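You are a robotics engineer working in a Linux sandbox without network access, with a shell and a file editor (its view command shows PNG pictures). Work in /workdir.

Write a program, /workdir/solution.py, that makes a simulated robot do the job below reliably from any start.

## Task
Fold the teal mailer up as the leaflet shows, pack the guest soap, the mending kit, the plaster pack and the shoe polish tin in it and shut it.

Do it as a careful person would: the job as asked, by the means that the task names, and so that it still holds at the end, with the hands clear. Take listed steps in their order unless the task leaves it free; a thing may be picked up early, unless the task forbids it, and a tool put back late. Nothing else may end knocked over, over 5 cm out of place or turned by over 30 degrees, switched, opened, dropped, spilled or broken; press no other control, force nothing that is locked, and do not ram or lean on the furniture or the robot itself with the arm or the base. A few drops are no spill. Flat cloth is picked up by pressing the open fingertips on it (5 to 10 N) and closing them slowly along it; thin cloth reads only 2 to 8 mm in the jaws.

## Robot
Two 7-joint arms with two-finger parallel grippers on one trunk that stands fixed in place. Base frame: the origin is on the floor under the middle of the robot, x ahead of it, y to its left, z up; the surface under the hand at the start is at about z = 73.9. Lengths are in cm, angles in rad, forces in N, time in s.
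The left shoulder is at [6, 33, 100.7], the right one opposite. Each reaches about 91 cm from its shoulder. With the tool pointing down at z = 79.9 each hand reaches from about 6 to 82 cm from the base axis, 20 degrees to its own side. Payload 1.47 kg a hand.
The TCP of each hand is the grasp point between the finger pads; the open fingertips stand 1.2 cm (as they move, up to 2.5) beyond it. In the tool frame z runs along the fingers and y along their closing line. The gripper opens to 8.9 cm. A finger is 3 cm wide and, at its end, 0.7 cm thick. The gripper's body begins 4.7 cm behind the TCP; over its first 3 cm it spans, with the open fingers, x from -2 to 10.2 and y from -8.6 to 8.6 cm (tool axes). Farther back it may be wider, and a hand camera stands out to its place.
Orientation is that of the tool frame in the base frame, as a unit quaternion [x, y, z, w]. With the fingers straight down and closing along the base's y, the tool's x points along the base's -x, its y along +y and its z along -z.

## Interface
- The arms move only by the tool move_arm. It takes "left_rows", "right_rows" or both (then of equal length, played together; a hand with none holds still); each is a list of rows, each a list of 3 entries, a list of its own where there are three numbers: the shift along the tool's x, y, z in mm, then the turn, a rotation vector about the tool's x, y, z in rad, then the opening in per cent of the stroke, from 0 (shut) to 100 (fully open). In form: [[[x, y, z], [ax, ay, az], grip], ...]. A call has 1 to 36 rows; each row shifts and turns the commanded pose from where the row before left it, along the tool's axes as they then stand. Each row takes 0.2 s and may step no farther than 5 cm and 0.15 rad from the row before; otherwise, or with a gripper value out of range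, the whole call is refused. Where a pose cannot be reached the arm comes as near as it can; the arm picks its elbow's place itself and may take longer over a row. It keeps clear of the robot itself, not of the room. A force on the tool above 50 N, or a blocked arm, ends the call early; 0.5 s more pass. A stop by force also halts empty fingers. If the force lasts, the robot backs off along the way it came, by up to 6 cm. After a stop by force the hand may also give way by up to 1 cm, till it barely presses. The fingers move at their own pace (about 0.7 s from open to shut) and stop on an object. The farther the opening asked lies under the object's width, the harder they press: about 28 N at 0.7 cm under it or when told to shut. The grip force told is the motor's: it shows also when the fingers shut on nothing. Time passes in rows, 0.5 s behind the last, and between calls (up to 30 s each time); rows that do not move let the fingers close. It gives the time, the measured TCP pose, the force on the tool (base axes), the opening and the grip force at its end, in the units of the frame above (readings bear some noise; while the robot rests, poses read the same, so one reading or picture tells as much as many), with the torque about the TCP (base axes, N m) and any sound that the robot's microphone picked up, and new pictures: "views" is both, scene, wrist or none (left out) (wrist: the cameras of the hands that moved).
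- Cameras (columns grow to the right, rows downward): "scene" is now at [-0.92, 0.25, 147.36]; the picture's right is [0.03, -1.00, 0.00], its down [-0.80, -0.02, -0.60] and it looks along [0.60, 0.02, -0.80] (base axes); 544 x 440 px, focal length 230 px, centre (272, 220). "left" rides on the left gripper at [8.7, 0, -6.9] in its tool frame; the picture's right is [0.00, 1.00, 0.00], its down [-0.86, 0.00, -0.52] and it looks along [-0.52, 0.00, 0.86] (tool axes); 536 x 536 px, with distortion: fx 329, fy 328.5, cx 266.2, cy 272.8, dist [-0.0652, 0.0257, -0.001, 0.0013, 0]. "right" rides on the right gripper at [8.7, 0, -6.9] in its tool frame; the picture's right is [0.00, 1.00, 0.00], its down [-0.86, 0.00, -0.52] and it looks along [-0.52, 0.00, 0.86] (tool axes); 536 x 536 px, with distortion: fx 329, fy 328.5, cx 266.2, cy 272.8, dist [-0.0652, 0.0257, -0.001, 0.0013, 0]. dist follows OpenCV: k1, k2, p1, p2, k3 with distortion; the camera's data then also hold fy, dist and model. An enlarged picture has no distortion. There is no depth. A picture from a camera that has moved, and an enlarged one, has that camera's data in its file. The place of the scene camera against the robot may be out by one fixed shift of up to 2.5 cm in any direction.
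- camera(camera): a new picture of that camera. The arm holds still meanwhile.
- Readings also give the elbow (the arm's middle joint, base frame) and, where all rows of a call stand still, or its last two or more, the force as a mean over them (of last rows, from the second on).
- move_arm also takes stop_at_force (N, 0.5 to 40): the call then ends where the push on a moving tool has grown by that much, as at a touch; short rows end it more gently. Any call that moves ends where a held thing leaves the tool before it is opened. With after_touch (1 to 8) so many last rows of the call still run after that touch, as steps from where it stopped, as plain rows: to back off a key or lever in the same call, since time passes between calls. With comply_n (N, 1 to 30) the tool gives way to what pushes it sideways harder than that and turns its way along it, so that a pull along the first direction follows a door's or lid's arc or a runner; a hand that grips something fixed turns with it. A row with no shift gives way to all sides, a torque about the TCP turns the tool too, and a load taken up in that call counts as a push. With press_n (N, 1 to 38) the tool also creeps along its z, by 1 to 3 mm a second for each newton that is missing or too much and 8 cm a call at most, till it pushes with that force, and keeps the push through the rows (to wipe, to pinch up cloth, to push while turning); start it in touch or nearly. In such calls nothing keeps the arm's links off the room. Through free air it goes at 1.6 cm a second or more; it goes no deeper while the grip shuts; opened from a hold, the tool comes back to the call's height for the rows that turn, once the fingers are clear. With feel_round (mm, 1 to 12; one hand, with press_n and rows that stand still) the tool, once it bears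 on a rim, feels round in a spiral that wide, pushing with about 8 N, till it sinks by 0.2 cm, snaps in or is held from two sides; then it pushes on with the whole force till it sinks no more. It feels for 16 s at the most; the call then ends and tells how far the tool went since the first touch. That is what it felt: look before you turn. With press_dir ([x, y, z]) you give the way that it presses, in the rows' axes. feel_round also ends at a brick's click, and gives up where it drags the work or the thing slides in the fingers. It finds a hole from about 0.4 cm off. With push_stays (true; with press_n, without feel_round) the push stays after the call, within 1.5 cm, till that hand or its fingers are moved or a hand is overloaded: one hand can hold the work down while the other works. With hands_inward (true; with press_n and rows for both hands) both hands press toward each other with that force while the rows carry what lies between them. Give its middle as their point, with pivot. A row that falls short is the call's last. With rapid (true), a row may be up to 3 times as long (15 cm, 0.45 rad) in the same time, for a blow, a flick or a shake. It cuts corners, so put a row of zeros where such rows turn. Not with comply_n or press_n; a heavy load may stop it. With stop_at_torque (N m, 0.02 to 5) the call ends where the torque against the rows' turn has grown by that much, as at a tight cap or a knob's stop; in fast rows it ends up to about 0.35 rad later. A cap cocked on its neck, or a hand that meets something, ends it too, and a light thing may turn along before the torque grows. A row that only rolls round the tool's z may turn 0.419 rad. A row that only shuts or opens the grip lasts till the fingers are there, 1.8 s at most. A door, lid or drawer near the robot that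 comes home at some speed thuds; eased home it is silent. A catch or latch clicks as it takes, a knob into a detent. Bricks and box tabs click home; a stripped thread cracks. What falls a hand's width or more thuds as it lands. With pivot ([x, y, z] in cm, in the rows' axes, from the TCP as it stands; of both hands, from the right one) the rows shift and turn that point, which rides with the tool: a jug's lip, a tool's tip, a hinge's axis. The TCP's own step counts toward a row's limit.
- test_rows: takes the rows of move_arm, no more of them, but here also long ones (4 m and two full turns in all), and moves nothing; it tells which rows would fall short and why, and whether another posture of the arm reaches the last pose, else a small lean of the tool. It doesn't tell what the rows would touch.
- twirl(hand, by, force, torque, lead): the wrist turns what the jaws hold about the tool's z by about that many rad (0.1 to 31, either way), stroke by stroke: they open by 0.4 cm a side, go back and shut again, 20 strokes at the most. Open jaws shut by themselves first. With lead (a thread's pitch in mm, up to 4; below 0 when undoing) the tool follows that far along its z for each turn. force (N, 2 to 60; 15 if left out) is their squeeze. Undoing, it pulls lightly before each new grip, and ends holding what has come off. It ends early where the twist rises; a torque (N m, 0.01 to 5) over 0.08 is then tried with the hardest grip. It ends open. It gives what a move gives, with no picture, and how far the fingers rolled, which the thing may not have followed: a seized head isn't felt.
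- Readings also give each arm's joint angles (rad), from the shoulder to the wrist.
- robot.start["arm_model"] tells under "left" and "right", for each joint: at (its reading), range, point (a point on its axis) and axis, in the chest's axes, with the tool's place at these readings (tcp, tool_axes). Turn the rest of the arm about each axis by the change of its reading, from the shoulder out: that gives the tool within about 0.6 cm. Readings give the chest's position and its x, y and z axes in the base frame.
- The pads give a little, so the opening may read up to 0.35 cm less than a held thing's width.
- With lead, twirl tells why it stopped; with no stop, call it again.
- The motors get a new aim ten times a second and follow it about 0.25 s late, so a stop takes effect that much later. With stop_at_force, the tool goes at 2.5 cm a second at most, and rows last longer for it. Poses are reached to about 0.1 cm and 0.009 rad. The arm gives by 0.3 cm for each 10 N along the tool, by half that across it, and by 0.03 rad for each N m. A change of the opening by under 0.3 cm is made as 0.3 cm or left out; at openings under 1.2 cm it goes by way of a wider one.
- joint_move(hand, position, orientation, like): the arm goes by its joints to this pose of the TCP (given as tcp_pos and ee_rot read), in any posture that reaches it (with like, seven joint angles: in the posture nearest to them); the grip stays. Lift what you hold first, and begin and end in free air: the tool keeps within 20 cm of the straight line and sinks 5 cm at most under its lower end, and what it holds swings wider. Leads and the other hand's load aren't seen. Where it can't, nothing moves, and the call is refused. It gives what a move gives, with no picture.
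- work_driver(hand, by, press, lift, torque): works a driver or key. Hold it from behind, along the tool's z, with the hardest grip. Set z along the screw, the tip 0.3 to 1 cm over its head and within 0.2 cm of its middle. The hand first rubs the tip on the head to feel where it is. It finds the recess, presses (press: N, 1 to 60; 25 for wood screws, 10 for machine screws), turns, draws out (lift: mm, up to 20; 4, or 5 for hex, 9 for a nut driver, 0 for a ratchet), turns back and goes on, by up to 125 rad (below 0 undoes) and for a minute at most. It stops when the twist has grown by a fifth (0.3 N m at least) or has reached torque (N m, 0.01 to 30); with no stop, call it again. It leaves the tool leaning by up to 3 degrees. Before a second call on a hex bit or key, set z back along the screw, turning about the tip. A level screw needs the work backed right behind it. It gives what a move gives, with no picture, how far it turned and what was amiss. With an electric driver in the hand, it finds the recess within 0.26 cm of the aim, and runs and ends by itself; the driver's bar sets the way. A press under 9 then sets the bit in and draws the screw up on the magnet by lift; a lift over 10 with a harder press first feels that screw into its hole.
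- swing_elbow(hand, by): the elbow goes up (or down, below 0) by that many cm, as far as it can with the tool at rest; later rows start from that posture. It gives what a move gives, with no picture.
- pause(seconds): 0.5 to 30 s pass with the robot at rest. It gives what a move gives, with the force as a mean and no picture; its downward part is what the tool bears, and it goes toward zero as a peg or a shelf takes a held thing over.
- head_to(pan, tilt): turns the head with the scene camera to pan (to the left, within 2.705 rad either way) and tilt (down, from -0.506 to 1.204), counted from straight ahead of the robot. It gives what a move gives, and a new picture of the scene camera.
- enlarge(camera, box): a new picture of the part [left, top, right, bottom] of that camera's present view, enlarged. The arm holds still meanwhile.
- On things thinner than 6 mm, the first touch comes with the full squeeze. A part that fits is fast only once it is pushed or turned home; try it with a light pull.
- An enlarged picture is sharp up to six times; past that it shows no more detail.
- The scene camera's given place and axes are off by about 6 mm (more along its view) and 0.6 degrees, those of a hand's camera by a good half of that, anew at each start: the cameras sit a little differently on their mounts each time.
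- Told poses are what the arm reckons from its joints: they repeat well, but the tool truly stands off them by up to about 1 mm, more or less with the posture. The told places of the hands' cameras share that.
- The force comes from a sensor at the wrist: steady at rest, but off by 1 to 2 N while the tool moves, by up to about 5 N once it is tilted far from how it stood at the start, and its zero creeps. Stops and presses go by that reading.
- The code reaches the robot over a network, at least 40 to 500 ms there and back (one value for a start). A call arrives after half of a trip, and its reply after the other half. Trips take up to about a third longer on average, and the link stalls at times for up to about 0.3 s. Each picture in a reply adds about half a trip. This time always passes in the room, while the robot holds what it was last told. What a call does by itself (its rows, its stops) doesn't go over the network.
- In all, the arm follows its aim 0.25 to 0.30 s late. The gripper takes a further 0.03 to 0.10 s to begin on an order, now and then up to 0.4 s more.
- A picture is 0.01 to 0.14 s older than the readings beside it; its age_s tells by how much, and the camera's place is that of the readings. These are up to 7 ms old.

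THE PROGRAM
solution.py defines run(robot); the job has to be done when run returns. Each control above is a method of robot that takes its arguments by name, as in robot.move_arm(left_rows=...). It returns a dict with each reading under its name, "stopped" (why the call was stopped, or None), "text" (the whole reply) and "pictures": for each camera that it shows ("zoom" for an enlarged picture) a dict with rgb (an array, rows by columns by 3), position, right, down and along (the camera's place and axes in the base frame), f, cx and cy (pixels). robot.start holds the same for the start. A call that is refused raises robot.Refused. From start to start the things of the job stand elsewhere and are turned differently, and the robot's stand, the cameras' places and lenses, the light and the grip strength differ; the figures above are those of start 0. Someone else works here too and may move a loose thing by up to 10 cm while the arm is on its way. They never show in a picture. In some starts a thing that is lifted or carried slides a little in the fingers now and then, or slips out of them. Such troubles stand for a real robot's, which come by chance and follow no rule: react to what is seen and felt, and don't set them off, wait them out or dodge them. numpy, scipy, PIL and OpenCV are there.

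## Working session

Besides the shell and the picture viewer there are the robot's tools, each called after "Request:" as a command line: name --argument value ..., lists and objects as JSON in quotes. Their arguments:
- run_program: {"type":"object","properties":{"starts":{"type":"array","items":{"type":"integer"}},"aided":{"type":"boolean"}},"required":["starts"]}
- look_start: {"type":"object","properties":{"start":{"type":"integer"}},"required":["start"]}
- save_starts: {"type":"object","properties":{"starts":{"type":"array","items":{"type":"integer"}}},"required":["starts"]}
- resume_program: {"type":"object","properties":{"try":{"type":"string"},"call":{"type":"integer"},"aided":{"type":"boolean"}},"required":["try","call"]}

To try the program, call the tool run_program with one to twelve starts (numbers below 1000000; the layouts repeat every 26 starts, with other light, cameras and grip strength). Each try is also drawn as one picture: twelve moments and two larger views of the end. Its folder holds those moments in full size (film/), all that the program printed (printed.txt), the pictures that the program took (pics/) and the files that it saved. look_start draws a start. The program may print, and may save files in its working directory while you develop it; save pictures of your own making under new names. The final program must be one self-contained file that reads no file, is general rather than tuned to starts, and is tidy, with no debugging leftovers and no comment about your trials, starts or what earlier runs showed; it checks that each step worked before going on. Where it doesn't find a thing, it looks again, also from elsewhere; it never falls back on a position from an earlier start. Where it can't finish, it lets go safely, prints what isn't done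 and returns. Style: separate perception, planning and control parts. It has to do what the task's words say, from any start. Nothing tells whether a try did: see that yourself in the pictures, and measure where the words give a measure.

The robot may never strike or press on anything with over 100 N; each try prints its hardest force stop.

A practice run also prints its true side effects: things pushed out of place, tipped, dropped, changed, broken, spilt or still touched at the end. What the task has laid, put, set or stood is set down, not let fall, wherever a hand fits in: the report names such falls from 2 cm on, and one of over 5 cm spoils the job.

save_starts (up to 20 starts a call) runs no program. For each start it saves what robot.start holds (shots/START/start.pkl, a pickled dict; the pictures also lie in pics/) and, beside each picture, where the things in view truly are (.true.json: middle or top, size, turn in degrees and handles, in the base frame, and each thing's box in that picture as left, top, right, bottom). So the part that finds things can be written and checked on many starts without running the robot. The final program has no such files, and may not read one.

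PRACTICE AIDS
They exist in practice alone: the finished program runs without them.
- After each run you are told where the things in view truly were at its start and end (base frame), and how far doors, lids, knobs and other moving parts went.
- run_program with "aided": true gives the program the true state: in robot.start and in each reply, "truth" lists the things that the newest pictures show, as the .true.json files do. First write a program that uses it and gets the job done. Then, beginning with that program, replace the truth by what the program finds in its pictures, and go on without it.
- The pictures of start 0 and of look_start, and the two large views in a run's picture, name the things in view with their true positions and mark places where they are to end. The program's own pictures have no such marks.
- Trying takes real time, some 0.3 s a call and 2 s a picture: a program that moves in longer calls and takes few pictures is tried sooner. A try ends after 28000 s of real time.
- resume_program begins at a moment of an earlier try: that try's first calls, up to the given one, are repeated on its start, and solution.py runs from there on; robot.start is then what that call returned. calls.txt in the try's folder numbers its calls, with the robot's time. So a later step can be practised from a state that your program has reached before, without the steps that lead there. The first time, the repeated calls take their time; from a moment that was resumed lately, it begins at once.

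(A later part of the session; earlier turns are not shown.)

```bash
cd /workdir && cat src/50_job.py src/60_run.py
```

```text
ROUGH_LEVEL = 74.0


class Job:
    """The steps of the job. Each begins and ends with the hands at rest, and raises Setback if it did not work."""

    def __init__(self, robot):
        self.arms = Arms(robot)
        self.eyes = Eyes(robot, self.arms)
        self.mailer = self.edge = self.bench = self.room = None
        self.places = {}
        self.packed = {}

    # ---- Looking ----

    def survey(self):
        """Finds the blank, feels the table's height, aligns the cameras and finds the edge and the goods."""
        arms, eyes = self.arms, self.eyes
        eyes.errors = {camera: np.zeros(6) for camera in CAMERA_PLAY}
        for hand in HAND:
            arms.go_by_joints(hand, rest_pose(hand))
        self.rest()
        blank = self._search_blank()
        middle, views, level = blank.site.point(6, 0, 0), [], None
        for hand in (nearer_hand(middle), -nearer_hand(middle)):
            level = level or self._feel_level(hand, blank)
            for roll in (-90 * hand, 90 * hand):
                arms.go(hand, overlook(middle, hand, roll))
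                views.append(eyes.wrist(hand))
            arms.go(hand, rest_pose(hand))
        self.rest()
        views.append(eyes.close_up(middle, 25))
        again, _ = fit_mailer(views[-1:], blank)
        if apart(again.site.origin, blank.site.origin) > 0.8:
            raise Setback("the blank has been moved")
        eyes.errors, self.mailer = calibrate(views, Mailer(Site(vec(*again.site.origin[:2], level), again.site.yaw), {}))
        views = [view.corrected(eyes.errors[view.camera]) for view in views]
        middle = self.mailer.site.point(6, 0, 0)
        eyes.wood = {camera: wood_tone([view for view in views if view.camera == camera], middle) for camera in CAMERA_PLAY}
        self.edge = front_edge(views[:-1], eyes.wood, middle)
        if self.edge is None:
            raise Setback("the table's edge is not to be seen")
        self.bench = work_bench(self.edge)
        self._search_goods(GOODS)
        self.room = map_room(views + [eyes.scene()], eyes.wood, self.mailer, self.places.values())

    def _search_blank(self):
        for pan in (None, 0, -35, 35):
            if pan is not None:
                self.eyes.turn_head(pan, 50)
            view = self.eyes.scene()
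            blank, match = fit_mailer([view], spot_mailer(view, {}, ROUGH_LEVEL))
            if match > 0.7:
                return blank
        raise Setback("the blank is not to be seen")

    def _feel_level(self, hand, blank):
        above = overlook(blank.site.point(4, 0, 0), hand, -90 * hand)
        above = replace(above, tip=blank.site.point(4, 0, 3.5))
        self.arms.go(hand, above.shifted(UP * 6), above)
        if not self.arms.go(hand, above.shifted(-UP * 8), pace=0.3, stop_at_force=4):
            raise Setback("the table was not felt")
        level = self.arms.measured(hand).tip[2] - CARD
        self.arms.go(hand, above)
        return level

    def _search_goods(self, goods):
        """Looks from the head, and then from the hands, till it has seen all these goods on the table."""
        missing = list(goods)
        for view, around in self._views_of_table():
            for good in list(missing):
                place = find_good(view, self.eyes.wood, good, around, 42)
                if place and self.edge.local(place.origin)[0] > 0 and all(
                        apart(place.origin, other.origin) > 3 for other in self._others(good).values()):
                    self.places[good] = place
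                    missing.remove(good)
            if not missing:
                return
        raise Setback(f"the {missing[0].name} is not to be seen")

    def _views_of_table(self):
        across = self.edge.local(self.mailer.site.origin)[1]
        for side in HAND:
            around = self.edge.point(22, across + 28 * side, 0)
            yield self.eyes.close_up(around, 28), around
        for inward, sideways, side in product((14, 34), (25, 50), HAND):
            around = self.edge.point(inward, across + sideways * side, 0)
            hand = nearer_hand(around)
            self.arms.together({hand: [overlook(around, hand, 0)], -hand: [rest_pose(-hand, self.bench)]})
            yield self.eyes.wrist(hand), around

    def _others(self, good):
        return {other: place for other, place in self.places.items() if other != good}

    def look(self, *creases, hand=None):
        """Measures where the mailer is and how far these creases are folded, also from a hand if one is named."""
        views = [self.eyes.close_up(self.mailer.site.point(5, 0, 4), 23)] + ([self.eyes.wrist(hand)] if hand else [])
        seen, match = fit_mailer(views, self.mailer, creases)
        if match < 0.7:
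            spotted = spot_mailer(self.eyes.scene(), self.mailer.folds, self.edge.origin[2])
            views[0] = self.eyes.close_up(spotted.site.point(5, 0, 4), 23)
            seen, match = max((seen, match), fit_mailer(views, spotted, creases), key=lambda fit: fit[1])
        if match < 0.5:
            raise Setback("the mailer does not look as it should")
        self.mailer = seen

    # ---- Moves that many steps share ----

    def rest(self):
        self.arms.together({hand: [rest_pose(hand, self.bench)] for hand in HAND})
        for hand in filter(self.arms.cramped, HAND):
            self.arms.go_by_joints(hand, rest_pose(hand, self.bench))

    def _note(self, folds):
        self.mailer = self.mailer.refolded(folds)

    def _take(self, hand, grip_on, opening, run_up=7.0, creases=()):
        """Brings the open jaws before the card, looks whether it is still there and pinches it."""
        for _ in range(3):
            aimed = grip_on(self.mailer, hand)
            self.arms.go(hand, aimed.opened(opening).backed(run_up))
            self.look(*creases, hand=hand)
            grip = grip_on(self.mailer, hand)
            if np.linalg.norm(grip.tip - aimed.tip) < 2.5:
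                return self._pinch(hand, grip, opening, run_up)
        raise Setback("the mailer does not keep its place")

    def _pinch(self, hand, grip, opening, run_up=7.0):
        self.arms.go(hand, grip.opened(opening).backed(run_up), grip.opened(opening), grip.opened(opening), grip, grip)
        if not 0.1 < self.arms.measured(hand).width < 1.6:
            raise Setback("the jaws missed the card")

    def _unpinch(self, hand, opening=3.0, run_up=7.0):
        free = self.arms.pose[hand].opened(opening)
        self.arms.go(hand, free, free, free.backed(run_up))

    # ---- Making room ----

    def lay_ready(self):
        """Sets the goods aside that are in the way and slides the blank to the table's edge."""
        goal = brink(self.edge, self.bench)
        for _ in range(7):
            self._clear(ground_needed(self.mailer.site, self.edge, self.bench))
            if lies_at(self.mailer.site, goal):
                return
            self._slide_blank(*next_slide(self.mailer.site, goal, self.edge))
            self.rest()
            self.look()
        raise Setback("the blank does not come to the edge")

    def _slide_blank(self, notches, course):
        if len(course) < 2:
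            raise Setback("the blank is out of the hands' reach")
        first, last = ({hand: in_notch(place, notches[hand], hand, 0.9) for hand in HAND} for place in (course[0], course[-1]))
        self.arms.together({hand: [first[hand].shifted(UP * height) for height in (10, 2)] for hand in HAND})
        self.arms.together({hand: [first[hand]] * 2 + [in_notch(place, notches[hand], hand) for place in course]
                            + [last[hand]] for hand in HAND}, pace=1.5)
        self.arms.together({hand: [last[hand].shifted(UP * 8)] for hand in HAND})

    def _clear(self, outlines):
        blocking = [good for good, place in self.places.items() if in_the_way(place, outlines)]
        for good in sorted(blocking, key=lambda good: -apart(self.places[good].origin, self.bench.origin)):
            self._set_aside(good, outlines)
        if blocking:
            self.look()

    def _set_aside(self, good, outlines):
        others = self._others(good)
        grip = self._pick(good, lambda place: moving_grip(good, place, others))
        start = self.places[good]
        end = spare_place(self.room, self.edge, outlines, others.values(), grip.hand, start.origin)
        if end is None:
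            raise Setback(f"there is no room for the {good.name}")
        way = np.linspace(start.origin, end, 30)
        lift = UP * (2.6 if any(apart(way, other.origin).min() < 9 for other in others.values()) else 1.0)
        held = self.arms.pose[grip.hand]
        down = held.shifted(end - start.origin)
        self.arms.go(grip.hand, held.shifted(lift), down.shifted(lift), down.shifted(lift), pace=2.0, carrying=True)
        self.arms.go(grip.hand, down.shifted(-UP * 0.1), pace=SLOW, stop_at_force=6)
        self.places[good] = replace(start, origin=end)
        self._release(grip.hand, grip.pose.width)
        self.rest()

    def _reach_for(self, good, choose):
        """Brings the open jaws over the good, following it if it has been moved meanwhile."""
        looked_from = None
        for _ in range(5):
            grip = choose(self.places[good])
            if grip is None:
                raise Setback(f"no hand can take the {good.name}")
            hover = grip.pose.backed(6)
            if looked_from and apart(hover.tip, looked_from.tip) < 2.5 and np.trace(hover.rot @ looked_from.rot.T) > 2.6:
                return grip
            self.arms.together({grip.hand: [hover.shifted(UP * 10), hover], -grip.hand: [rest_pose(-grip.hand, self.bench)]})
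            seen = find_good(self.eyes.wrist(grip.hand), self.eyes.wood, good, self.places[good].origin, 14)
            if seen:
                self.places[good], looked_from = seen, hover
            else:
                self.rest()
                self._search_goods([good])
                looked_from = None
        raise Setback(f"the {good.name} is not seen from the hand")

    def _pick(self, good, choose):
        """Closes the jaws on the good, and goes after it again if it was not where it was seen."""
        for _ in range(4):
            grip = self._reach_for(good, choose)
            self.arms.go(grip.hand, grip.pose.backed(2.5))
            if not self.arms.go(grip.hand, grip.pose, pace=SLOW, stop_at_force=8):
                self.arms.go(grip.hand, *[grip.pose.opened(grip.span - 0.45)] * 3)
                if self.arms.grips(grip.hand, grip.span):
                    return grip
            self._release(grip.hand, grip.pose.width)
        raise Setback(f"the jaws do not get hold of the {good.name}")

    def _release(self, hand, opening):
        free = self.arms.pose[hand].opened(opening)
        self.arms.go(hand, free, free, free.backed(2), pace=STEADY)
        self.arms.go(hand, free.backed(9))

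    # ---- Folding ----

    def fold_front_wall(self):
        arms, site = self.arms, self.mailer.site
        pusher = LEFT if site.yaw < -15 else RIGHT
        hold, under = floor_hold(site, -pusher), front_push(site, pusher, -12)
        arms.together({-pusher: [hold.shifted(UP * 6)] * 3 + [hold],
                       pusher: [site.on(pusher).pose((-14, 8, 12), (0, -5, 0)), under.shifted(site.direction(-3.5, 0, 6)),
                                under.shifted(site.direction(-3, 0, 0))]})
        arms.press(-pusher, 30)
        arms.go(pusher, under, *(front_push(site, pusher, angle) for angle in range(0, 151, 10)), pace=STEADY)
        arms.go(pusher, front_push(site, pusher, 158), front_push(site, pusher, 166), pace=SLOW)
        arms.go(pusher, *(front_push(site, pusher, angle) for angle in range(145, 69, -15)), pace=2)
        self._note({"front": 80})
        arms.ease_off(-pusher)
        arms.together({pusher: [site.on(pusher).pose((-11, 6, 12), (-5, -5, 0))],
                       -pusher: [site.on(-pusher).pose((2, 8, 12), (0, 20, 0))]})
        self.rest()
        self.look()

    def fold_back_wall(self):
        """One hand tilts the blank up by its front wall; the other takes a wing and swings the lid over."""
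        arms, bench = self.arms, self.bench
        holder = RIGHT if bench.yaw > 10 else LEFT
        self._take(holder, front_grip, 4)
        hand, start, raised = -holder, self.mailer.site, held_up(bench, -holder, 0)
        halfway = Mailer(Site((start.origin + raised.site.origin) / 2, start.yaw + wrap(bench.yaw - start.yaw) / 2),
                         {"front": 75, "floor": -18})
        arms.together({holder: [front_grip(halfway, holder), front_grip(raised, holder)],
                       hand: [raised.site.on(hand).pose((10, 26, -3), (10, 40, 0)), wing_grip(raised, hand).opened(5).backed(8)]})
        self._pinch(hand, wing_grip(raised, hand), 5, 8)
        states = [held_up(bench, hand, angle) for angle in (*range(10, 161, 10), 140)]
        states += [Mailer(bench, {"front": 78, "back": back, "lid": lid}) for back, lid in ((115, -20), (90, -8), (72, -13))]
        arms.together({holder: [front_grip(state, holder) for state in states],
                       hand: [wing_grip(state, hand) for state in states]}, pace=2)
        self.mailer = states[-1]
        self._unpinch(hand, 5)
        self._unpinch(holder)
        self.look("back", hand=hand)
        self.rest()
        self.look()

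    def fold_ears(self, hand):
        self._take(-hand, front_grip, 4)
        self._note({"front": 84})
        self.arms.go(-hand, front_grip(self.mailer, -hand))
        self._sweep_in(hand, "back ear", ("back",))
        self._sweep_in(hand, "front ear")
        self._note({"front": 80})
        self._unpinch(-hand)
        self.look("back", hand=hand)
        self.rest()
        self.look()

    def _sweep_in(self, hand, flap, creases=()):
        """Folds an ear or wing right over, from where it springs back to square."""
        arms, away = self.arms, self.mailer.site.on(hand).direction
        arms.go(hand, sweep_push(self.mailer, hand, flap, -10, 1.3).shifted(away(0, 9, 8)))
        if creases:
            self.look(*creases, hand=hand)
        mailer, first = self.mailer, sweep_push(self.mailer, hand, flap, -10, 1.3)
        arms.go(hand, first.shifted(away(0, 4, 1)), first)
        arms.go(hand, *(sweep_push(mailer, hand, flap, angle) for angle in (*range(-10, 171, 15), 177)), pace=STEADY)
        arms.go(hand, *(sweep_push(mailer, hand, flap, angle) for angle in (150, 120, 90, 70)), pace=2)
        self._note({(flap, hand): 88})
        arms.go(hand, arms.pose[hand].shifted(away(0, 6, 4)))

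    def _get_under_side(self, hand):
        """The other hand, which holds the mailer, rolls it a little, so that a fingertip fits under the side flap."""
        arms, site = self.arms, self.mailer.site.on(hand)
        hold, under = arms.pose[-hand], under_side(site, hand)
        arms.together({hand: [under.shifted(site.direction(0, 4, 6)), under.shifted(site.direction(0, 3, 0))],
                       -hand: [hold.turned(site.point(0, -9.6, 0), site.direction(hand, 0, 0), 7)]})
        self._note(side_folds(hand, 16, 0))
        arms.go(hand, under, side_push(self.mailer, hand, 12, 0), pace=STEADY)
        arms.together({hand: [side_push(self.mailer, hand, 25)], -hand: [hold]}, pace=SLOW)

    def _lock_side(self, hand):
        """Raises the side wall, rolls its inner half over the ears, squeezes it and presses its tabs home."""
        arms, mailer, over = self.arms, self.mailer, partial(over_side_wall, self.mailer.site, hand)
        arms.heard = ""
        arms.go(hand, *(side_push(mailer, hand, angle) for angle in range(30, 91, 10)), pace=STEADY)
        arms.go(hand, *(top_push(mailer, hand, angle) for angle in (0, 20, 40, 55)), pace=SLOW)
        arms.go(hand, *(side_roll(mailer, hand, *roll) for roll in ROLLS), pace=SLOW)
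        self._note(side_folds(hand, 90, 180))
        arms.go(hand, over(8.55, 3.2, 2.4), over(8.3, 1.4, 2.9), pace=0.4)
        for depth in (5.3, 5.1, 4.9):
            arms.go(hand, over(8.75, 1.5, 2.0), over(9.25, 1.65, 1.0), *[over(9.27, 1.65)] * 3, pace=0.12)
            arms.go(hand, *[over(9.27, 1.65, 2.2)] * 2, over(9.27, 8, 2.2), over(9.3, 8), over(9.3, 7.2))
            arms.go(hand, over(9.3, depth), pace=0.3)
            arms.go(hand, over(9.3, 9), pace=STEADY)
            if "click" in arms.heard:
                return
            arms.go(hand, over(8.75, 9, 2.6), over(8.75, 1.5, 2.6), pace=STEADY)
        raise Setback("the side wall did not click home")

    def lock_first_side(self, hand):
        """The other hand holds the front and back walls upright by its own two ears meanwhile."""
        arms = self.arms
        arms.go(hand, self.mailer.site.on(hand).pose((8, 26, 16), (0, 50, 0), 5))
        self._take(hand, wing_grip, 5, 6)
        arms.go(hand, *(wing_grip(self.mailer.refolded({"back": back}), hand) for back in (75, 92)), pace=STEADY)
        self._note({"back": 90})
        self._take(-hand, ears_grip, 4, 9)
        self._unpinch(hand, 4)
        arms.go(hand, *(self.mailer.site.on(hand).pose((1, 27, 16), (0, 35, heading)) for heading in (-60, -145)))
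        arms.go(-hand, ears_grip(self.mailer, -hand, 0.8), pace=0.25)
        self._note({"front": 90})
        self._get_under_side(hand)
        self._lock_side(hand)
        self._unpinch(-hand)
        self._leave_walls()

    def lock_second_side(self, hand):
        self._take(-hand, side_grip, 3, 9)
        self._get_under_side(hand)
        self._lock_side(hand)
        self._unpinch(-hand)
        self._leave_walls()

    def _leave_walls(self):
        self.arms.together({hand: [self.mailer.site.on(hand).pose((-5, 20, 17), (-4, 0, -165))] for hand in HAND})
        self.rest()
        self.look("lid")

    def fold_tuck_and_wings(self, hand):
        arms = self.arms
        self._take(-hand, front_grip, 4)
        arms.go(hand, self.mailer.site.on(hand).pose((2, 26, 22), (0, 40, 60)))
        self._take(hand, tuck_grip, 6, 9, ("lid", "tuck"))
        self._note({"lid": -12})
        arms.go(hand, *(tuck_grip(self.mailer.refolded({"tuck": angle}), hand) for angle in range(0, 113, 14)), pace=SLOW)
        arms.go(hand, *(tuck_grip(self.mailer.refolded({"tuck": angle}), hand) for angle in (95, 75, 56)), pace=STEADY)
        self._note({"tuck": 56})
        self._unpinch(-hand)
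        arms.go(-hand, self.mailer.site.on(-hand).pose((-7, 22, 12), (0, 10, 0)))
        self._sweep_in(-hand, "wing")
        self._pinch(-hand, tuck_grip(self.mailer, -hand), 2.5, 9)
        self._unpinch(hand, 2, 9)
        self._sweep_in(hand, "wing")
        self._unpinch(-hand, 2, 9)
        arms.together({side: [self.mailer.site.on(side).pose((2, 26, 22), (0, 40, 60))] for side in HAND})
        self.rest()
        self.look("lid", "tuck")

    # ---- Packing and shutting ----

    def pack(self, good):
        arms, others = self.arms, self._others(good)
        slot = free_slot(self.places[good], self.packed.values())
        if packing_grip(good, self.places[good], others, slot) is None:
            self._set_aside(good, [[self.mailer.site.point(u, v, 0) for u, v in _both_halves([(-12, 17), (16, 17)])]])
        grip = self._pick(good, lambda place: packing_grip(good, place, others, slot))
        hand, held = grip.hand, arms.pose[grip.hand]
        down = slot_pose(self.mailer.site, good, slot, hand).opened(held.width)
        over = down.backed(9)
        beside = over.shifted(self.mailer.site.direction(-4, 20 * hand - self.mailer.site.local(over.tip)[1], 0))
        arms.go(hand, held.shifted(UP * 4), beside, over.shifted(self.mailer.site.direction(-3, 0, 0)), over, down.backed(2.5),
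                pace=2.5, carrying=True)
        arms.go(hand, down.shifted(UP * 1.9), down.shifted(-UP * 0.2), pace=SLOW, stop_at_force=5)
        self._release(hand, grip.span + 0.7)
        self.packed[good] = slot
        del self.places[good]
        self.eyes.wrist(hand)
        arms.go(hand, beside.shifted(UP * 4))
        self.rest()

    def shut(self, hand):
        arms, site = self.arms, self.mailer.site
        stop = back_stop(self.mailer, -hand)
        away = site.on(-hand).direction
        first = lid_push(site, hand, -14, 50, 3.6)
        arms.together({-hand: [stop.shifted(away(2, 14, 7)), stop.shifted(away(1.5, 0, 0)), stop],
                       hand: [first.shifted(away(0, -14, 6)), first.shifted(UP * 3), first]})
        stages = ((-12, 62, 3.7), (-7, 75, 3.8), (0, 85), (15, 94), (28, 103), (42, 114), (52, 117), (62, 116), (71, 106, 2.7))
        arms.go(hand, *(lid_push(site, hand, *stage) for stage in stages), pace=SLOW)
        arms.go(hand, *(lid_press(site, hand, *stage) for stage in ((75, -6.2, 6.9), (90, -6.0, 5.2), (97, -6.0, 4.6))), pace=0.25)
        self._note({"lid": 90, "tuck": 90})
        arms.go(hand, arms.pose[hand].shifted(UP * 6), pace=SLOW)
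        arms.together({-hand: [stop.shifted(away(2, 2, 0)), stop.shifted(away(2, 12, 8))], hand: [arms.pose[hand].shifted(UP * 6)]})
        self.rest()
        self.look("lid")


def steps_of(job):
    return [("finding the mailer and the goods", job.survey),
            ("laying the blank ready", job.lay_ready),
            ("folding the front wall", job.fold_front_wall),
            ("folding the back wall", job.fold_back_wall),
            ("folding the right ears", partial(job.fold_ears, RIGHT)),
            ("folding the left ears", partial(job.fold_ears, LEFT)),
            ("locking the left wall", partial(job.lock_first_side, LEFT)),
            ("locking the right wall", partial(job.lock_second_side, RIGHT)),
            ("folding the tuck and the wings", partial(job.fold_tuck_and_wings, LEFT)),
            *((f"packing the {good.name}", partial(job.pack, good)) for good in GOODS),
            ("shutting the lid", partial(job.shut, RIGHT))]
```

```bash
cd /workdir && cat dev/build.py dev/t dev/ed.py dev/pics.py; echo ------; cat dev/off.py; ls; ls runs 2>/dev/null | tail -20
```

```text
"""python3 dev/build.py final | dev [last=N] [from=RUNDIR:STEP] [ex=file]"""
import sys,glob,pickle,zlib,base64,py_compile
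o=dict(a.split('=') for a in sys.argv[2:]); s=''.join(open(f).read() for f in sorted(glob.glob('/workdir/src/*.py')))
if sys.argv[1]=='dev':
    s+=open('/workdir/dev/devlib.py').read()
    if 'last' in o: s+=f"LAST = {o['last']}\n"
    if 'from' in o:
        d,k=o['from'].split(':'); st=pickle.load(open(f'/workdir/runs/{d}/dev.pkl','rb'))[0][int(k)]
        s+=f"RESUME = {base64.b64encode(zlib.compress(pickle.dumps(st)))!r}\n"; print('resume',d,'call',st[1])
    if 'ex' in o: s+=open(o['ex']).read()
open('/workdir/solution.py','w').write(s); py_compile.compile('/workdir/solution.py',doraise=True); print(s.count('\n'),'lines')
#!/bin/bash
# dev/t RUN steps [field] : compact trace
/workdir/dev/tr.sh "$@" | sed -E 's/ s[0-9]+ (move|join|fit)/ /; s/ t[0-9]+ / /; s/F-?[01],-?[01],-?[01]w/w/g; s/:1([0-9]{3})/:\1/; s/ [lr](BE|FE|OUT|IN|TOP)=(8[7-9]|9[0-2])//g; s/ [lr]w0.00//g; s/the commanded.*//' | cut -c1-170
import glob
def sub(old, new, count=1):
    hits=[f for f in sorted(glob.glob('/workdir/src/*.py')) if old in open(f).read()]
    n=sum(open(f).read().count(old) for f in hits)
    assert n>=1 and (count is None or n==count), (n, old[:70])
    for f in hits: s=open(f).read(); open(f,'w').write(s.replace(old,new))
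def redef(name, new):
    """replace a whole def (function or method)"""
    import re
    for f in sorted(glob.glob('/workdir/src/*.py')):
        s=open(f).read(); m=re.search(r'^( *)def '+name+r'\(',s,re.M)
        if not m: continue
        e=re.compile(r'\n+(?= {0,%d}\S)|\n*\Z'%len(m[1])).search(s,m.end())
        open(f,'w').write(s[:m.start()]+new.strip('\n')+s[e.start():] if new else s[:m.start()]+s[e.end():]); return
    raise KeyError(name)
"""exec: run_views(run) -> list of (meta, View) for the program's pictures"""
exec(open('/workdir/dev/tp.py').read())
for f in sorted(glob.glob('/workdir/src/[4-6]*.py')) + ['/workdir/dev/devlib.py']: exec(compile(open(f).read(), f, 'exec'))
np.set_printoptions(precision=2, suppress=True, linewidth=200)
def run_views(run):
    d = glob.glob(f'/workdir/runs/{run}*')[0]; metas = pickle.load(open(d + '/dev.pkl', 'rb'))[1]
    files = [f for f in sorted(glob.glob(d + '/pics/*.png')) if not f.split('/')[-1].startswith('000')]
    return d, metas, files
def meta_view(m, f):
    v = replace(file_view(f), hands=unplain(m['hands'])); return v.corrected(m['errors'][v.camera])
def truth_mailer(m):
    est = unplain(m['mailer']); return Mailer(truth_site(m, est.site.origin[2]), {**est.folds, **m['known']})
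def overlay(v, mailer, col=(255, 0, 0), im=None):
    im = v.rgb.copy() if im is None else im
    for f in mailer.faces(v.position): cv2.polylines(im, [np.int32(np.round(v.project(f) * 16))], True, col, 1, cv2.LINE_AA, 4)
    return im
def show(run, calls, cols=3, size=480, over=True):
    d, metas, files = run_views(run); tiles = []
    for m, f in zip(metas, files):
        if m['call'] in calls:
            v = meta_view(m, f); im = overlay(v, truth_mailer(m) if m['truth'] else unplain(m['mailer'])) if over else v.rgb.copy()
            if over: k = v.hidden(); im[k] = im[k] * 0.8 + np.uint8([50, 50, 0])
            s = size / max(im.shape[:2]); im = cv2.resize(im, None, fx=s, fy=s, interpolation=cv2.INTER_AREA); cv2.putText(im, str(m['call']), (3, 14), 0, .5, (255, 0, 0)); tiles.append(im)
    sheet(tiles, cols)
------
"""offline IK/clearance of the real Job: python3 dev/off.py EDGE_X EDGE_YAW [first last] ; env START=n uses that start's things"""
import sys, glob, inspect, json, os
exec(open('/workdir/dev/tp.py').read())
for f in sorted(glob.glob('/workdir/src/[4-6]*.py')) + ['/workdir/dev/kin.py']: exec(compile(open(f).read(), f, 'exec'))
ARGS = [float(a) for a in sys.argv[1:]]
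_rec = {}
def _wrap(name):
    old = getattr(Site, name)
    def new(self, panel, spot, folds, *a, **k):
        p = old(self, panel, spot, folds, *a, **k); _rec[id(p)] = (p, dict(folds), panel, self, name); return p
    setattr(Site, name, new)
_wrap('against'); _wrap('pinching')
_sr, _lp, _lq, _op = side_roll, lid_push, lid_press, Pose.opened
def side_roll(m, h, roll, *a): p = _sr(m, h, roll, *a); _rec[id(p)] = (p, {**m.folds, **side_folds(h, 90, roll)}, ('inner', h), m.site, 'pinching'); return p
def lid_push(s, h, l, t, *a): p = _lp(s, h, l, t, *a); _rec[id(p)] = (p, {**JOB.mailer.folds, 'lid': l, 'tuck': t}, 'tuck', s, 'against'); return p
def lid_press(s, h, l, *a): p = _lq(s, h, l, *a); _rec[id(p)] = (p, {**JOB.mailer.folds, 'lid': min(l, 90), 'tuck': 100}, 'lid', s, 'against'); return p
class OffArms(Arms):
    f = {}; touch = {h: None for h in HAND}; known = None
    def press(s, *a): pass
    def grips(s, *a): return True
    heard = property(lambda s: 'click, click', lambda s, v: None)
    def measured(s, h):
        p = super().measured(h); return _op(p, max(p.width, .3)) if inspect.stack(0)[1].function == '_pinch' else p
    def together(s, paths, pace=FAST, **o):
        worst = {}; fr = [f for f in inspect.stack(0) if '50_job' in f.filename]
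        if JOB.mailer is not s.known: s.known = JOB.mailer; s.f, s._site = dict(s.known.folds), s.known.site
        for i in range(max(map(len, paths.values()))):
            goal = {h: [p[min(i, len(p) - 1)]] for h, p in paths.items()}; f0, s0 = dict(s.f), s._site; was = dict(s.touch)
            for h, (p,) in goal.items():
                if id(p) in _rec and (len(paths) == 1 or h == next(iter(paths))): _, s.f, pan, st, kind = _rec[id(p)]; s._site = st.on(LEFT)
                s.touch[h] = _rec[id(p)][2:5:2] if id(p) in _rec else None
            steps = s._steps(goal, 1.5)
            for k, step in enumerate(steps):
                a = (k + 1) / len(steps); f = {n: f0.get(n, 0) * (1 - a) + s.f.get(n, 0) * a for n in {*f0, *s.f}}
                st = Site(s0.origin * (1 - a) + s._site.origin * a, s0.yaw * (1 - a) + s._site.yaw * a)
                for h in HAND:
                    p = step.get(h, s.pose[h]); ts = [t for t in (s.touch[h], was[h]) if t]
                    if apart(p.tip, st.origin) > 36 or fr[0].function == '_slide_blank': continue
                    for d, part, n in card_clear(st, p, f):
                        if d > 0.4: break
                        if part in ('tip', 'finger') and (d > 0.1 or n not in ('floor', 'table') and not (os.environ.get('TIPS') and h in paths and pace == FAST)): continue
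                        if part == 'link' and (h not in paths or d > .2): continue
                        if n == 'table' and JOB.edge.local(p.tip)[0] < 0: continue
                        if any(n == t[0] and (part == 'tip' or t[1] == 'pinching' and part in ('finger', 'link')) for t in ts): continue
                        key = HAND[h][0] + '.' + part + '/' + nm(n)
                        if d < worst.get(key, (9,))[0]: worst[key] = (d, i)
            Arms.together(s, goal, pace=max(pace, 2))
        if fr[0].function == '_slide_blank': JOB.mailer = Mailer(fr[0].frame.f_locals['course'][-1], {})
        rep = s.robot.report(); w = ' '.join(f"{k}:{d:.1f}@{i}" for k, (d, i) in sorted(worst.items(), key=lambda x: (x[0].split('/')[0][2:] in ('tip', 'finger'), x[1]))[:4])
        if rep or w: print(' ', fr[0].function[:12], fr[0].lineno, rep, w)
        return 'stop_at_force' in o and fr[0].function != '_pick'
class OffEyes:
    wood = None
    def __getattr__(s, n): return lambda *a, **k: None
def find_good(view, wood, good, *a, **k): return JOB.places.get(good)
JOB = Job(Fake()); JOB.arms = OffArms(JOB.arms.robot); JOB.eyes = OffEyes()
for n in dir(Job):
    if n == 'look' or n.startswith('_check') or n.startswith('_measure'): setattr(JOB, n, lambda *a, **k: None)
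JOB.edge = Site(vec(ARGS[0], 0, 74), ARGS[1]); JOB.bench = work_bench(JOB.edge); JOB.mailer = Mailer(brink(JOB.edge, JOB.bench), {})
T = things(int(os.environ.get('START', 0))); JOB.places = {g: Site(vec(*T[g.name]['centre'][:2], 74), T[g.name]['yaw']) for g in GOODS}
if 'START' in os.environ: JOB.mailer = Mailer(Site(vec(*T['teal mailer']['centre'][:2], 74), wrap(T['teal mailer']['yaw'] + 90)), {})
_p = Plan(JOB.mailer.site.point(4, 0, 0), 80, .5); _l = JOB.edge.local(_p.points()) - (0, JOB.edge.local(_p.middle)[1], 0)
JOB.room = Room(_p, np.minimum(62 - abs(_l[..., 1]), 46 - _l[..., 0])); print('bench', JOB.bench.origin, JOB.bench.yaw)
first, last = (int(ARGS[2]), int(ARGS[3])) if len(ARGS) > 2 else (1, 99)
JOB.rest(); _tg = OffArms.together
for i, (name, step) in enumerate(steps_of(JOB)):
    if i == 0 or i > last: continue
    if i < first:
        OffArms.together = lambda s, *a, **k: 'stop_at_force' in k and inspect.stack(0)[2].function != '_pick'
        if i > 1: step()
        continue
    OffArms.together = _tg; print(i, name, f'{JOB.arms.robot.time:.0f}s'); step()
print(f'{JOB.arms.robot.time:.0f}s')
__pycache__
dev
ex
old
pics
runs
shots
solution.py
src
start0
024_start0
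025_start0
026_start0
027_start0
028_start0
029_start0
031_start24
032_start11
032_start4
032_start6
032_start9
033_start1
033_start2
033_start3
034_start1
034_start5
035_start1
035_start5
036_start5
037_start5
```

```bash
cd /workdir; ls dev; cat dev/tr.sh
```

```text
base0.py
build.py
devlib.py
ed.py
kin.py
mont.py
off.py
pics.py
rect.py
search.py
t
t_cal.py
t_flaps.py
t_goods.py
tops.py
tp.py
tr.sh
#!/bin/bash
# dev/tr.sh RUN 'step regex' [field 1=forces+folds 2=joints 3=goods]
f=$(ls -d /workdir/runs/$1*/ | head -1)trace.txt
if [ -z "$2" ]; then grep '^==' $f | cut -c4-190; else grep -E "^[0-9]+ s($2) " $f | grep -vE " (enla|came) " | awk -F' ## ' -v k=${3:-1} '{ if (k==1) print substr($1,1,190); else { split($1,a," "); print a[1],a[4],$k } }'; fi
```

```bash
cd /workdir && cat dev/devlib.py; echo -----; cat dev/tp.py; dev/tr.sh 037; dev/t 037 '9|12' 1; dev/t 037 '12' 3
```

```text
# ---------------- dev only ----------------
import time as _time, os as _os, pickle as _pickle
np.set_printoptions(precision=1, suppress=True, linewidth=200)
OFFLINE = False
_NAMES = {'front wall': 'front', 'back wall': 'back', 'lid': 'lid', 'tuck flap': 'tuck'}
_SHORT = {'front': 'F', 'back': 'B', 'lid': 'LID', 'tuck': 'TUCK', 'floor': 'FL'}
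for _s, _n in ((LEFT, 'left'), (RIGHT, 'right')):
    for _a, _b, _c in (('inner wall', 'inner', 'IN'), ('wall top', 'top', 'TOP'), ('outer wall', 'outer', 'OUT'), ('front ear', 'front ear', 'FE'), ('back ear', 'back ear', 'BE'), ('lid wing', 'wing', 'W')):
        _NAMES[_n + ' ' + _a] = (_b, _s); _SHORT[_b, _s] = _n[0] + _c
def truth_folds(r):
    return {_NAMES[t['name'][12:]]: t['now'] for t in r.get('truth') or [] if 'now' in t and t['name'][12:] in _NAMES}
def fold_str(f):
    return ' '.join(sorted(f"{_SHORT[k]}={v:.0f}" for k, v in f.items() if abs(v) >= 1.5))
def truth_thing(r, name):
    return next((t for t in r.get('truth') or [] if t['name'] == name), None)
def truth_line(r):
    m = truth_thing(r, 'teal mailer')
    return (f"M{m['centre']}y{m['yaw'] + 90:.0f}t{m['tilt']} ".replace(', ', ',') if m else '') + fold_str(truth_folds(r))
def truth_site(r, z=None):
    m = truth_thing(r, 'teal mailer')
    return Site(vec(m['centre'][0], m['centre'][1], m['foot_top_z'][0] if z is None else z), wrap(m['yaw'] + 90))
def extra_text(r):
    return [l[:110] for l in r['text'].split('\n') if not l.startswith(('time_s', 'left_', 'right_', 'chest', 'head', 'stops so far', 'left joints', 'right joints'))]
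import sys as _sys, base64 as _b64, zlib as _zlib, traceback as _tb, dataclasses as _dc
def plain(x):
    if _dc.is_dataclass(x): return ('@', type(x).__name__, [plain(getattr(x, f.name)) for f in _dc.fields(x)])
    if isinstance(x, dict): return ('@', 'dict', [(plain(k), plain(v)) for k, v in x.items()])
    return x
def unplain(x):
    if isinstance(x, tuple) and len(x) == 3 and isinstance(x[0], str) and x[0] == '@':
        return {unplain(k): unplain(v) for k, v in x[2]} if x[1] == 'dict' else globals()[x[1]](*map(unplain, x[2]))
    return x
class Spy:
    """counts calls, writes trace.txt and the data of each picture"""
    def __init__(s, robot): s.r = robot; s.start = robot.start; s.Refused = robot.Refused; s.n = 0; s.out = open('trace.txt', 'w'); s.pics = []; s.job = None; s.step = 0; s.last = robot.start; s.known = {}
    def __getattr__(s, name):
        def call(**k):
            where = [f'{f.name}:{f.lineno}' for f in _tb.extract_stack() if hasattr(Job, f.name)]
            r = getattr(s.r, name)(**k); s.n += 1; s.last = r; s.known.update(truth_folds(r))
            line = f"{s.n} s{s.step} {name[:4]} {where[-1] if where else ''} t{r.get('time_s', 0):.0f} "
            if 'left_force' in r and name not in ('camera', 'enlarge'):
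                line += ' '.join(f"{n[0]}F{','.join(f'{x:.0f}' for x in r[n + '_force'])}w{r[n + '_gripper_width']:.2f}" for n in ('left', 'right')).replace('-0,', '0,').replace('-0w', '0w') + ' '
            line += truth_line(r) + ' ' + ' '.join(extra_text(r) if name not in ('camera', 'enlarge') else [])
            if 'left_force' in r: line += ' ## ' + ' '.join(str(np.round(r[n + '_joint angles'], 1).tolist()) + str(r[n + '_tcp_pos']) + f"g{r[n + '_grip_force']:.0f}" for n in ('left', 'right')).replace(', ', ',')
            line += ' ## ' + ' '.join(f"{g.name[:2]}{t['centre']}y{t['yaw']:.0f}t{t['tilt']}".replace(', ', ',') for g in GOODS for t in [truth_thing(r, g.name)] if t)
            s.out.write(line + '\n'); s.out.flush()
            for cam, p in (r.get('pictures') or {}).items():
                j = s.job
                s.pics.append(dict(call=s.n, step=s.step, where=where, camera='scene' if cam == 'zoom' else cam, hands=plain({h: j.arms.measured(h) for h in HAND}), errors=dict(j.eyes.errors), wood=dict(j.eyes.wood), mailer=plain(j.mailer), truth=r.get('truth'), known=dict(s.known)))
            return r
        return call
def job_state(job):
    return plain({'job': {k: v for k, v in vars(job).items() if k not in ('arms', 'eyes')}, 'eyes': {'errors': job.eyes.errors, 'wood': job.eyes.wood}})
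RESUME = None; LAST = 99; AFTER = None
def run(robot):
    global SPY
    SPY = spy = Spy(robot); job = spy.job = Job(spy); first = 0; states = {}
    if RESUME:
        first, spy.n, st = _pickle.loads(_zlib.decompress(_b64.b64decode(RESUME))); st = unplain(st)
        vars(job).update(st['job']); vars(job.eyes).update(st['eyes']); job.eyes.scene()
    try:
        for i, (name, step) in enumerate(steps_of(job)):
            if i < first: continue
            spy.step = i; states[i] = (i, spy.n, job_state(job))
            if i > LAST: break
            ok = job.attempt(step) if hasattr(job, 'attempt') else step() or True
            m = job.mailer
            if m: spy.out.write(f"== {i} {name}: {m.site.origin[:2]} y{m.site.yaw:.1f} {fold_str({k: v for k, v in m.folds.items() if v != 90 and v != 88})} | {truth_line(spy.last)}\n")
            if AFTER: AFTER(job, i)
            if not ok: print('GAVE UP', i, name); break
        else: print('finished')
    except Setback as e: print('SETBACK', spy.step, e)
    finally: _pickle.dump((states, spy.pics), open('dev.pkl', 'wb')); spy.out.flush()
_fit_mailer = fit_mailer; SPY = None
def fit_mailer(views, guess, creases=()):
    t = _time.time(); m, match = _fit_mailer(views, guess, creases)
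    if SPY:
        t0 = truth_thing(SPY.last, 'teal mailer')
        off = f"d{m.site.origin[0] - t0['centre'][0]:.1f},{m.site.origin[1] - t0['centre'][1]:.1f},{wrap(m.site.yaw - t0['yaw'] - 90):.0f}" if t0 else f'{m.site.origin[:2]}y{m.site.yaw:.0f}'
        SPY.out.write(f"{SPY.n} s{SPY.step} fit{len(views)} m{match:.2f} {off} " + ' '.join(f"{_SHORT[c]}={m.folds[c]:.0f}({SPY.known.get(c, 0):.0f})" for c in creases) + f" {_time.time() - t:.1f}s\n")
    return m, match
-----
import sys,glob,json,pickle,time
for f in sorted(glob.glob('/workdir/src/[123]*.py')): exec(open(f).read())
np.set_printoptions(precision=2, suppress=True, linewidth=200)
def things(s):
    T={}
    for f in glob.glob(f'/workdir/shots/{s}/pics/*.true.json'):
        for t in json.load(open(f))['things']: T[t['name']]=t
    return T
def start_view(s,cam='scene'): return View.of(cam,pickle.load(open(f'/workdir/shots/{s}/start.pkl','rb'))['pictures'][cam],{})
def file_view(f,cam=None):
    c=json.load(open(f[:-4]+'.json')); c['rgb']=cv2.imread(f)[...,::-1]; n=f.split('_')[-1][:-4]
    return View.of(cam or ('scene' if n=='zoom' else n),c,{})
STARTS=sorted(int(d.split('/')[-1]) for d in glob.glob('/workdir/shots/*'))
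def sheet(tiles,cols,out='/tmp/m.png'):
    tiles=list(tiles); H=max(t.shape[0] for t in tiles); W=max(t.shape[1] for t in tiles)
    tiles=[cv2.copyMakeBorder(np.ascontiguousarray(t),0,H-t.shape[0],0,W-t.shape[1],0) for t in tiles]
    while len(tiles)%cols: tiles.append(tiles[0]*0)
    cv2.imwrite(out,np.vstack([np.hstack(tiles[i:i+cols]) for i in range(0,len(tiles),cols)])[...,::-1])
6 locking the left wall: [49.4  0.3] y2.2 LID=-10 | M[49.0,0.3,74.7]y2t0 lBE=90 lFE=90 lIN=91 lOUT=90 lTOP=88
7 locking the right wall: [49.6  0.4] y2.1 LID=-11 | M[49.2,0.4,74.7]y2t0 lBE=90 lFE=90 lIN=93 lOUT=90 lTOP=87 rFE=90 rOUT=90 rTOP=92
8 folding the tuck and the wings: [50.2  0.2] y2.3 LID=-7 TUCK=54 | M[49.8,0.2,74.7]y2t0 lBE=90 lFE=90 lIN=93 lOUT=90 lTOP=87 lW=88 rFE=90 rOUT=90 rTOP=91 rW=85
9 packing the guest soap: [50.2  0.2] y2.3 LID=-7 TUCK=54 | M[49.9,0.2,74.7]y1t0 lBE=90 lFE=90 lIN=93 lOUT=90 lTOP=87 lW=86 rFE=90 rOUT=90 rTOP=91 rW=85
10 packing the mending kit: [50.2  0.2] y2.3 LID=-7 TUCK=54 | M[49.9,0.2,74.7]y1t0 lBE=90 lFE=90 lIN=93 lOUT=90 lTOP=87 lW=86 rFE=90 rOUT=90 rTOP=91 rW=85
11 packing the plaster pack: [50.2  0.2] y2.3 LID=-7 TUCK=54 | M[50.0,0.2,74.7]y2t0 lBE=90 lFE=90 lIN=93 lOUT=90 lTOP=87 lW=86 rFE=90 rOUT=90 rTOP=91 rW=84
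188  _reach_for:288 lw8.04 M[49.8,0.2,74.7]y2t0 B=90 F=90 LID=-11 lIN=93 lW=88 rW=85 
190  _pick:302 lw8.04 M[49.8,0.2,74.7]y2t0 B=90 F=90 LID=-11 lIN=93 lW=88 rW=85 
191  _pick:303 lw8.04 M[49.8,0.2,74.7]y2t0 B=90 F=90 LID=-11 lIN=93 lW=88 rW=85 
192  _pick:304 lw5.59 M[49.8,0.2,74.7]y2t0 B=90 F=90 LID=-11 lIN=93 lW=88 rW=85 
193  pack:472 lw5.59 M[49.8,0.2,74.7]y2t0 B=90 F=90 LID=-11 TUCK=55 lIN=93 lW=88 
194  pack:472 lw5.59 M[49.8,0.2,74.7]y2t0 B=90 F=90 LID=-11 lIN=93 lW=88 
195  pack:474 lF-1,1,3w5.59 M[49.9,0.3,74.7]y1t0 B=90 F=90 LID=-11 lIN=93 lW=86 
196  _release:312 lw6.31 M[49.9,0.2,74.7]y1t0 B=90 F=90 LID=-11 lIN=93 lW=86 
197  _release:313 lw6.31 M[49.9,0.2,74.7]y1t0 B=90 F=90 LID=-11 TUCK=55 lIN=93 lW=86 rW=85 
199  pack:479 lw5.21 M[49.9,0.2,74.7]y1t0 B=90 F=90 LID=-11 TUCK=55 lIN=93 lW=86 
200  rest:204 M[49.9,0.2,74.7]y1t0 lIN=93 lW=86 rW=85 
226  _reach_for:288 rw7.20 M[50.0,0.2,74.7]y2t0 B=90 F=90 LID=-11 TUCK=55 rW=84 
228  _pick:302 rw7.20 M[50.0,0.2,74.7]y2t0 B=90 F=90 LID=-11 TUCK=55 rW=84 
229  _pick:303 rw7.20 M[50.0,0.2,74.7]y2t0 B=90 F=90 LID=-11 lW=86 rW=84 
230  _pick:304 rw4.75 M[50.0,0.2,74.7]y2t0 B=90 F=90 LID=-11 lW=86 rW=84 
231  pack:472 rF0,2,-1w4.37 M[50.0,0.2,74.7]y2t0 B=90 F=90 LID=-11 TUCK=55 rW=84 stopped in row 13 (right hand): the held thin
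226 _reach_for:288 gu[52.7,4.7,75.7]y91t0 me[48.2,3.9,75.7]y-86t0 pl[52.8,-3.5,75.7]y-88t0 sh[58.7,-34.1,75.4]y-131t0
228 _pick:302 gu[52.7,4.7,75.7]y91t0 me[48.2,3.9,75.7]y-86t0 pl[52.8,-3.5,75.7]y-88t0 sh[58.7,-34.1,75.4]y-131t0
229 _pick:303 gu[52.7,4.7,75.7]y91t0 me[48.2,3.9,75.7]y-86t0 pl[52.8,-3.5,75.7]y-88t0 sh[58.7,-34.1,75.4]y-131t0
230 _pick:304 gu[52.7,4.7,75.7]y91t0 me[48.2,3.9,75.7]y-86t0 pl[52.8,-3.5,75.7]y-88t0 sh[58.6,-34.2,75.7]y-130t0
231 pack:472 gu[52.7,4.7,75.7]y91t0 me[48.2,3.9,75.7]y-86t0 pl[52.8,-3.5,75.7]y-88t0 sh[44.1,-19.8,76.9]y-161t91
```

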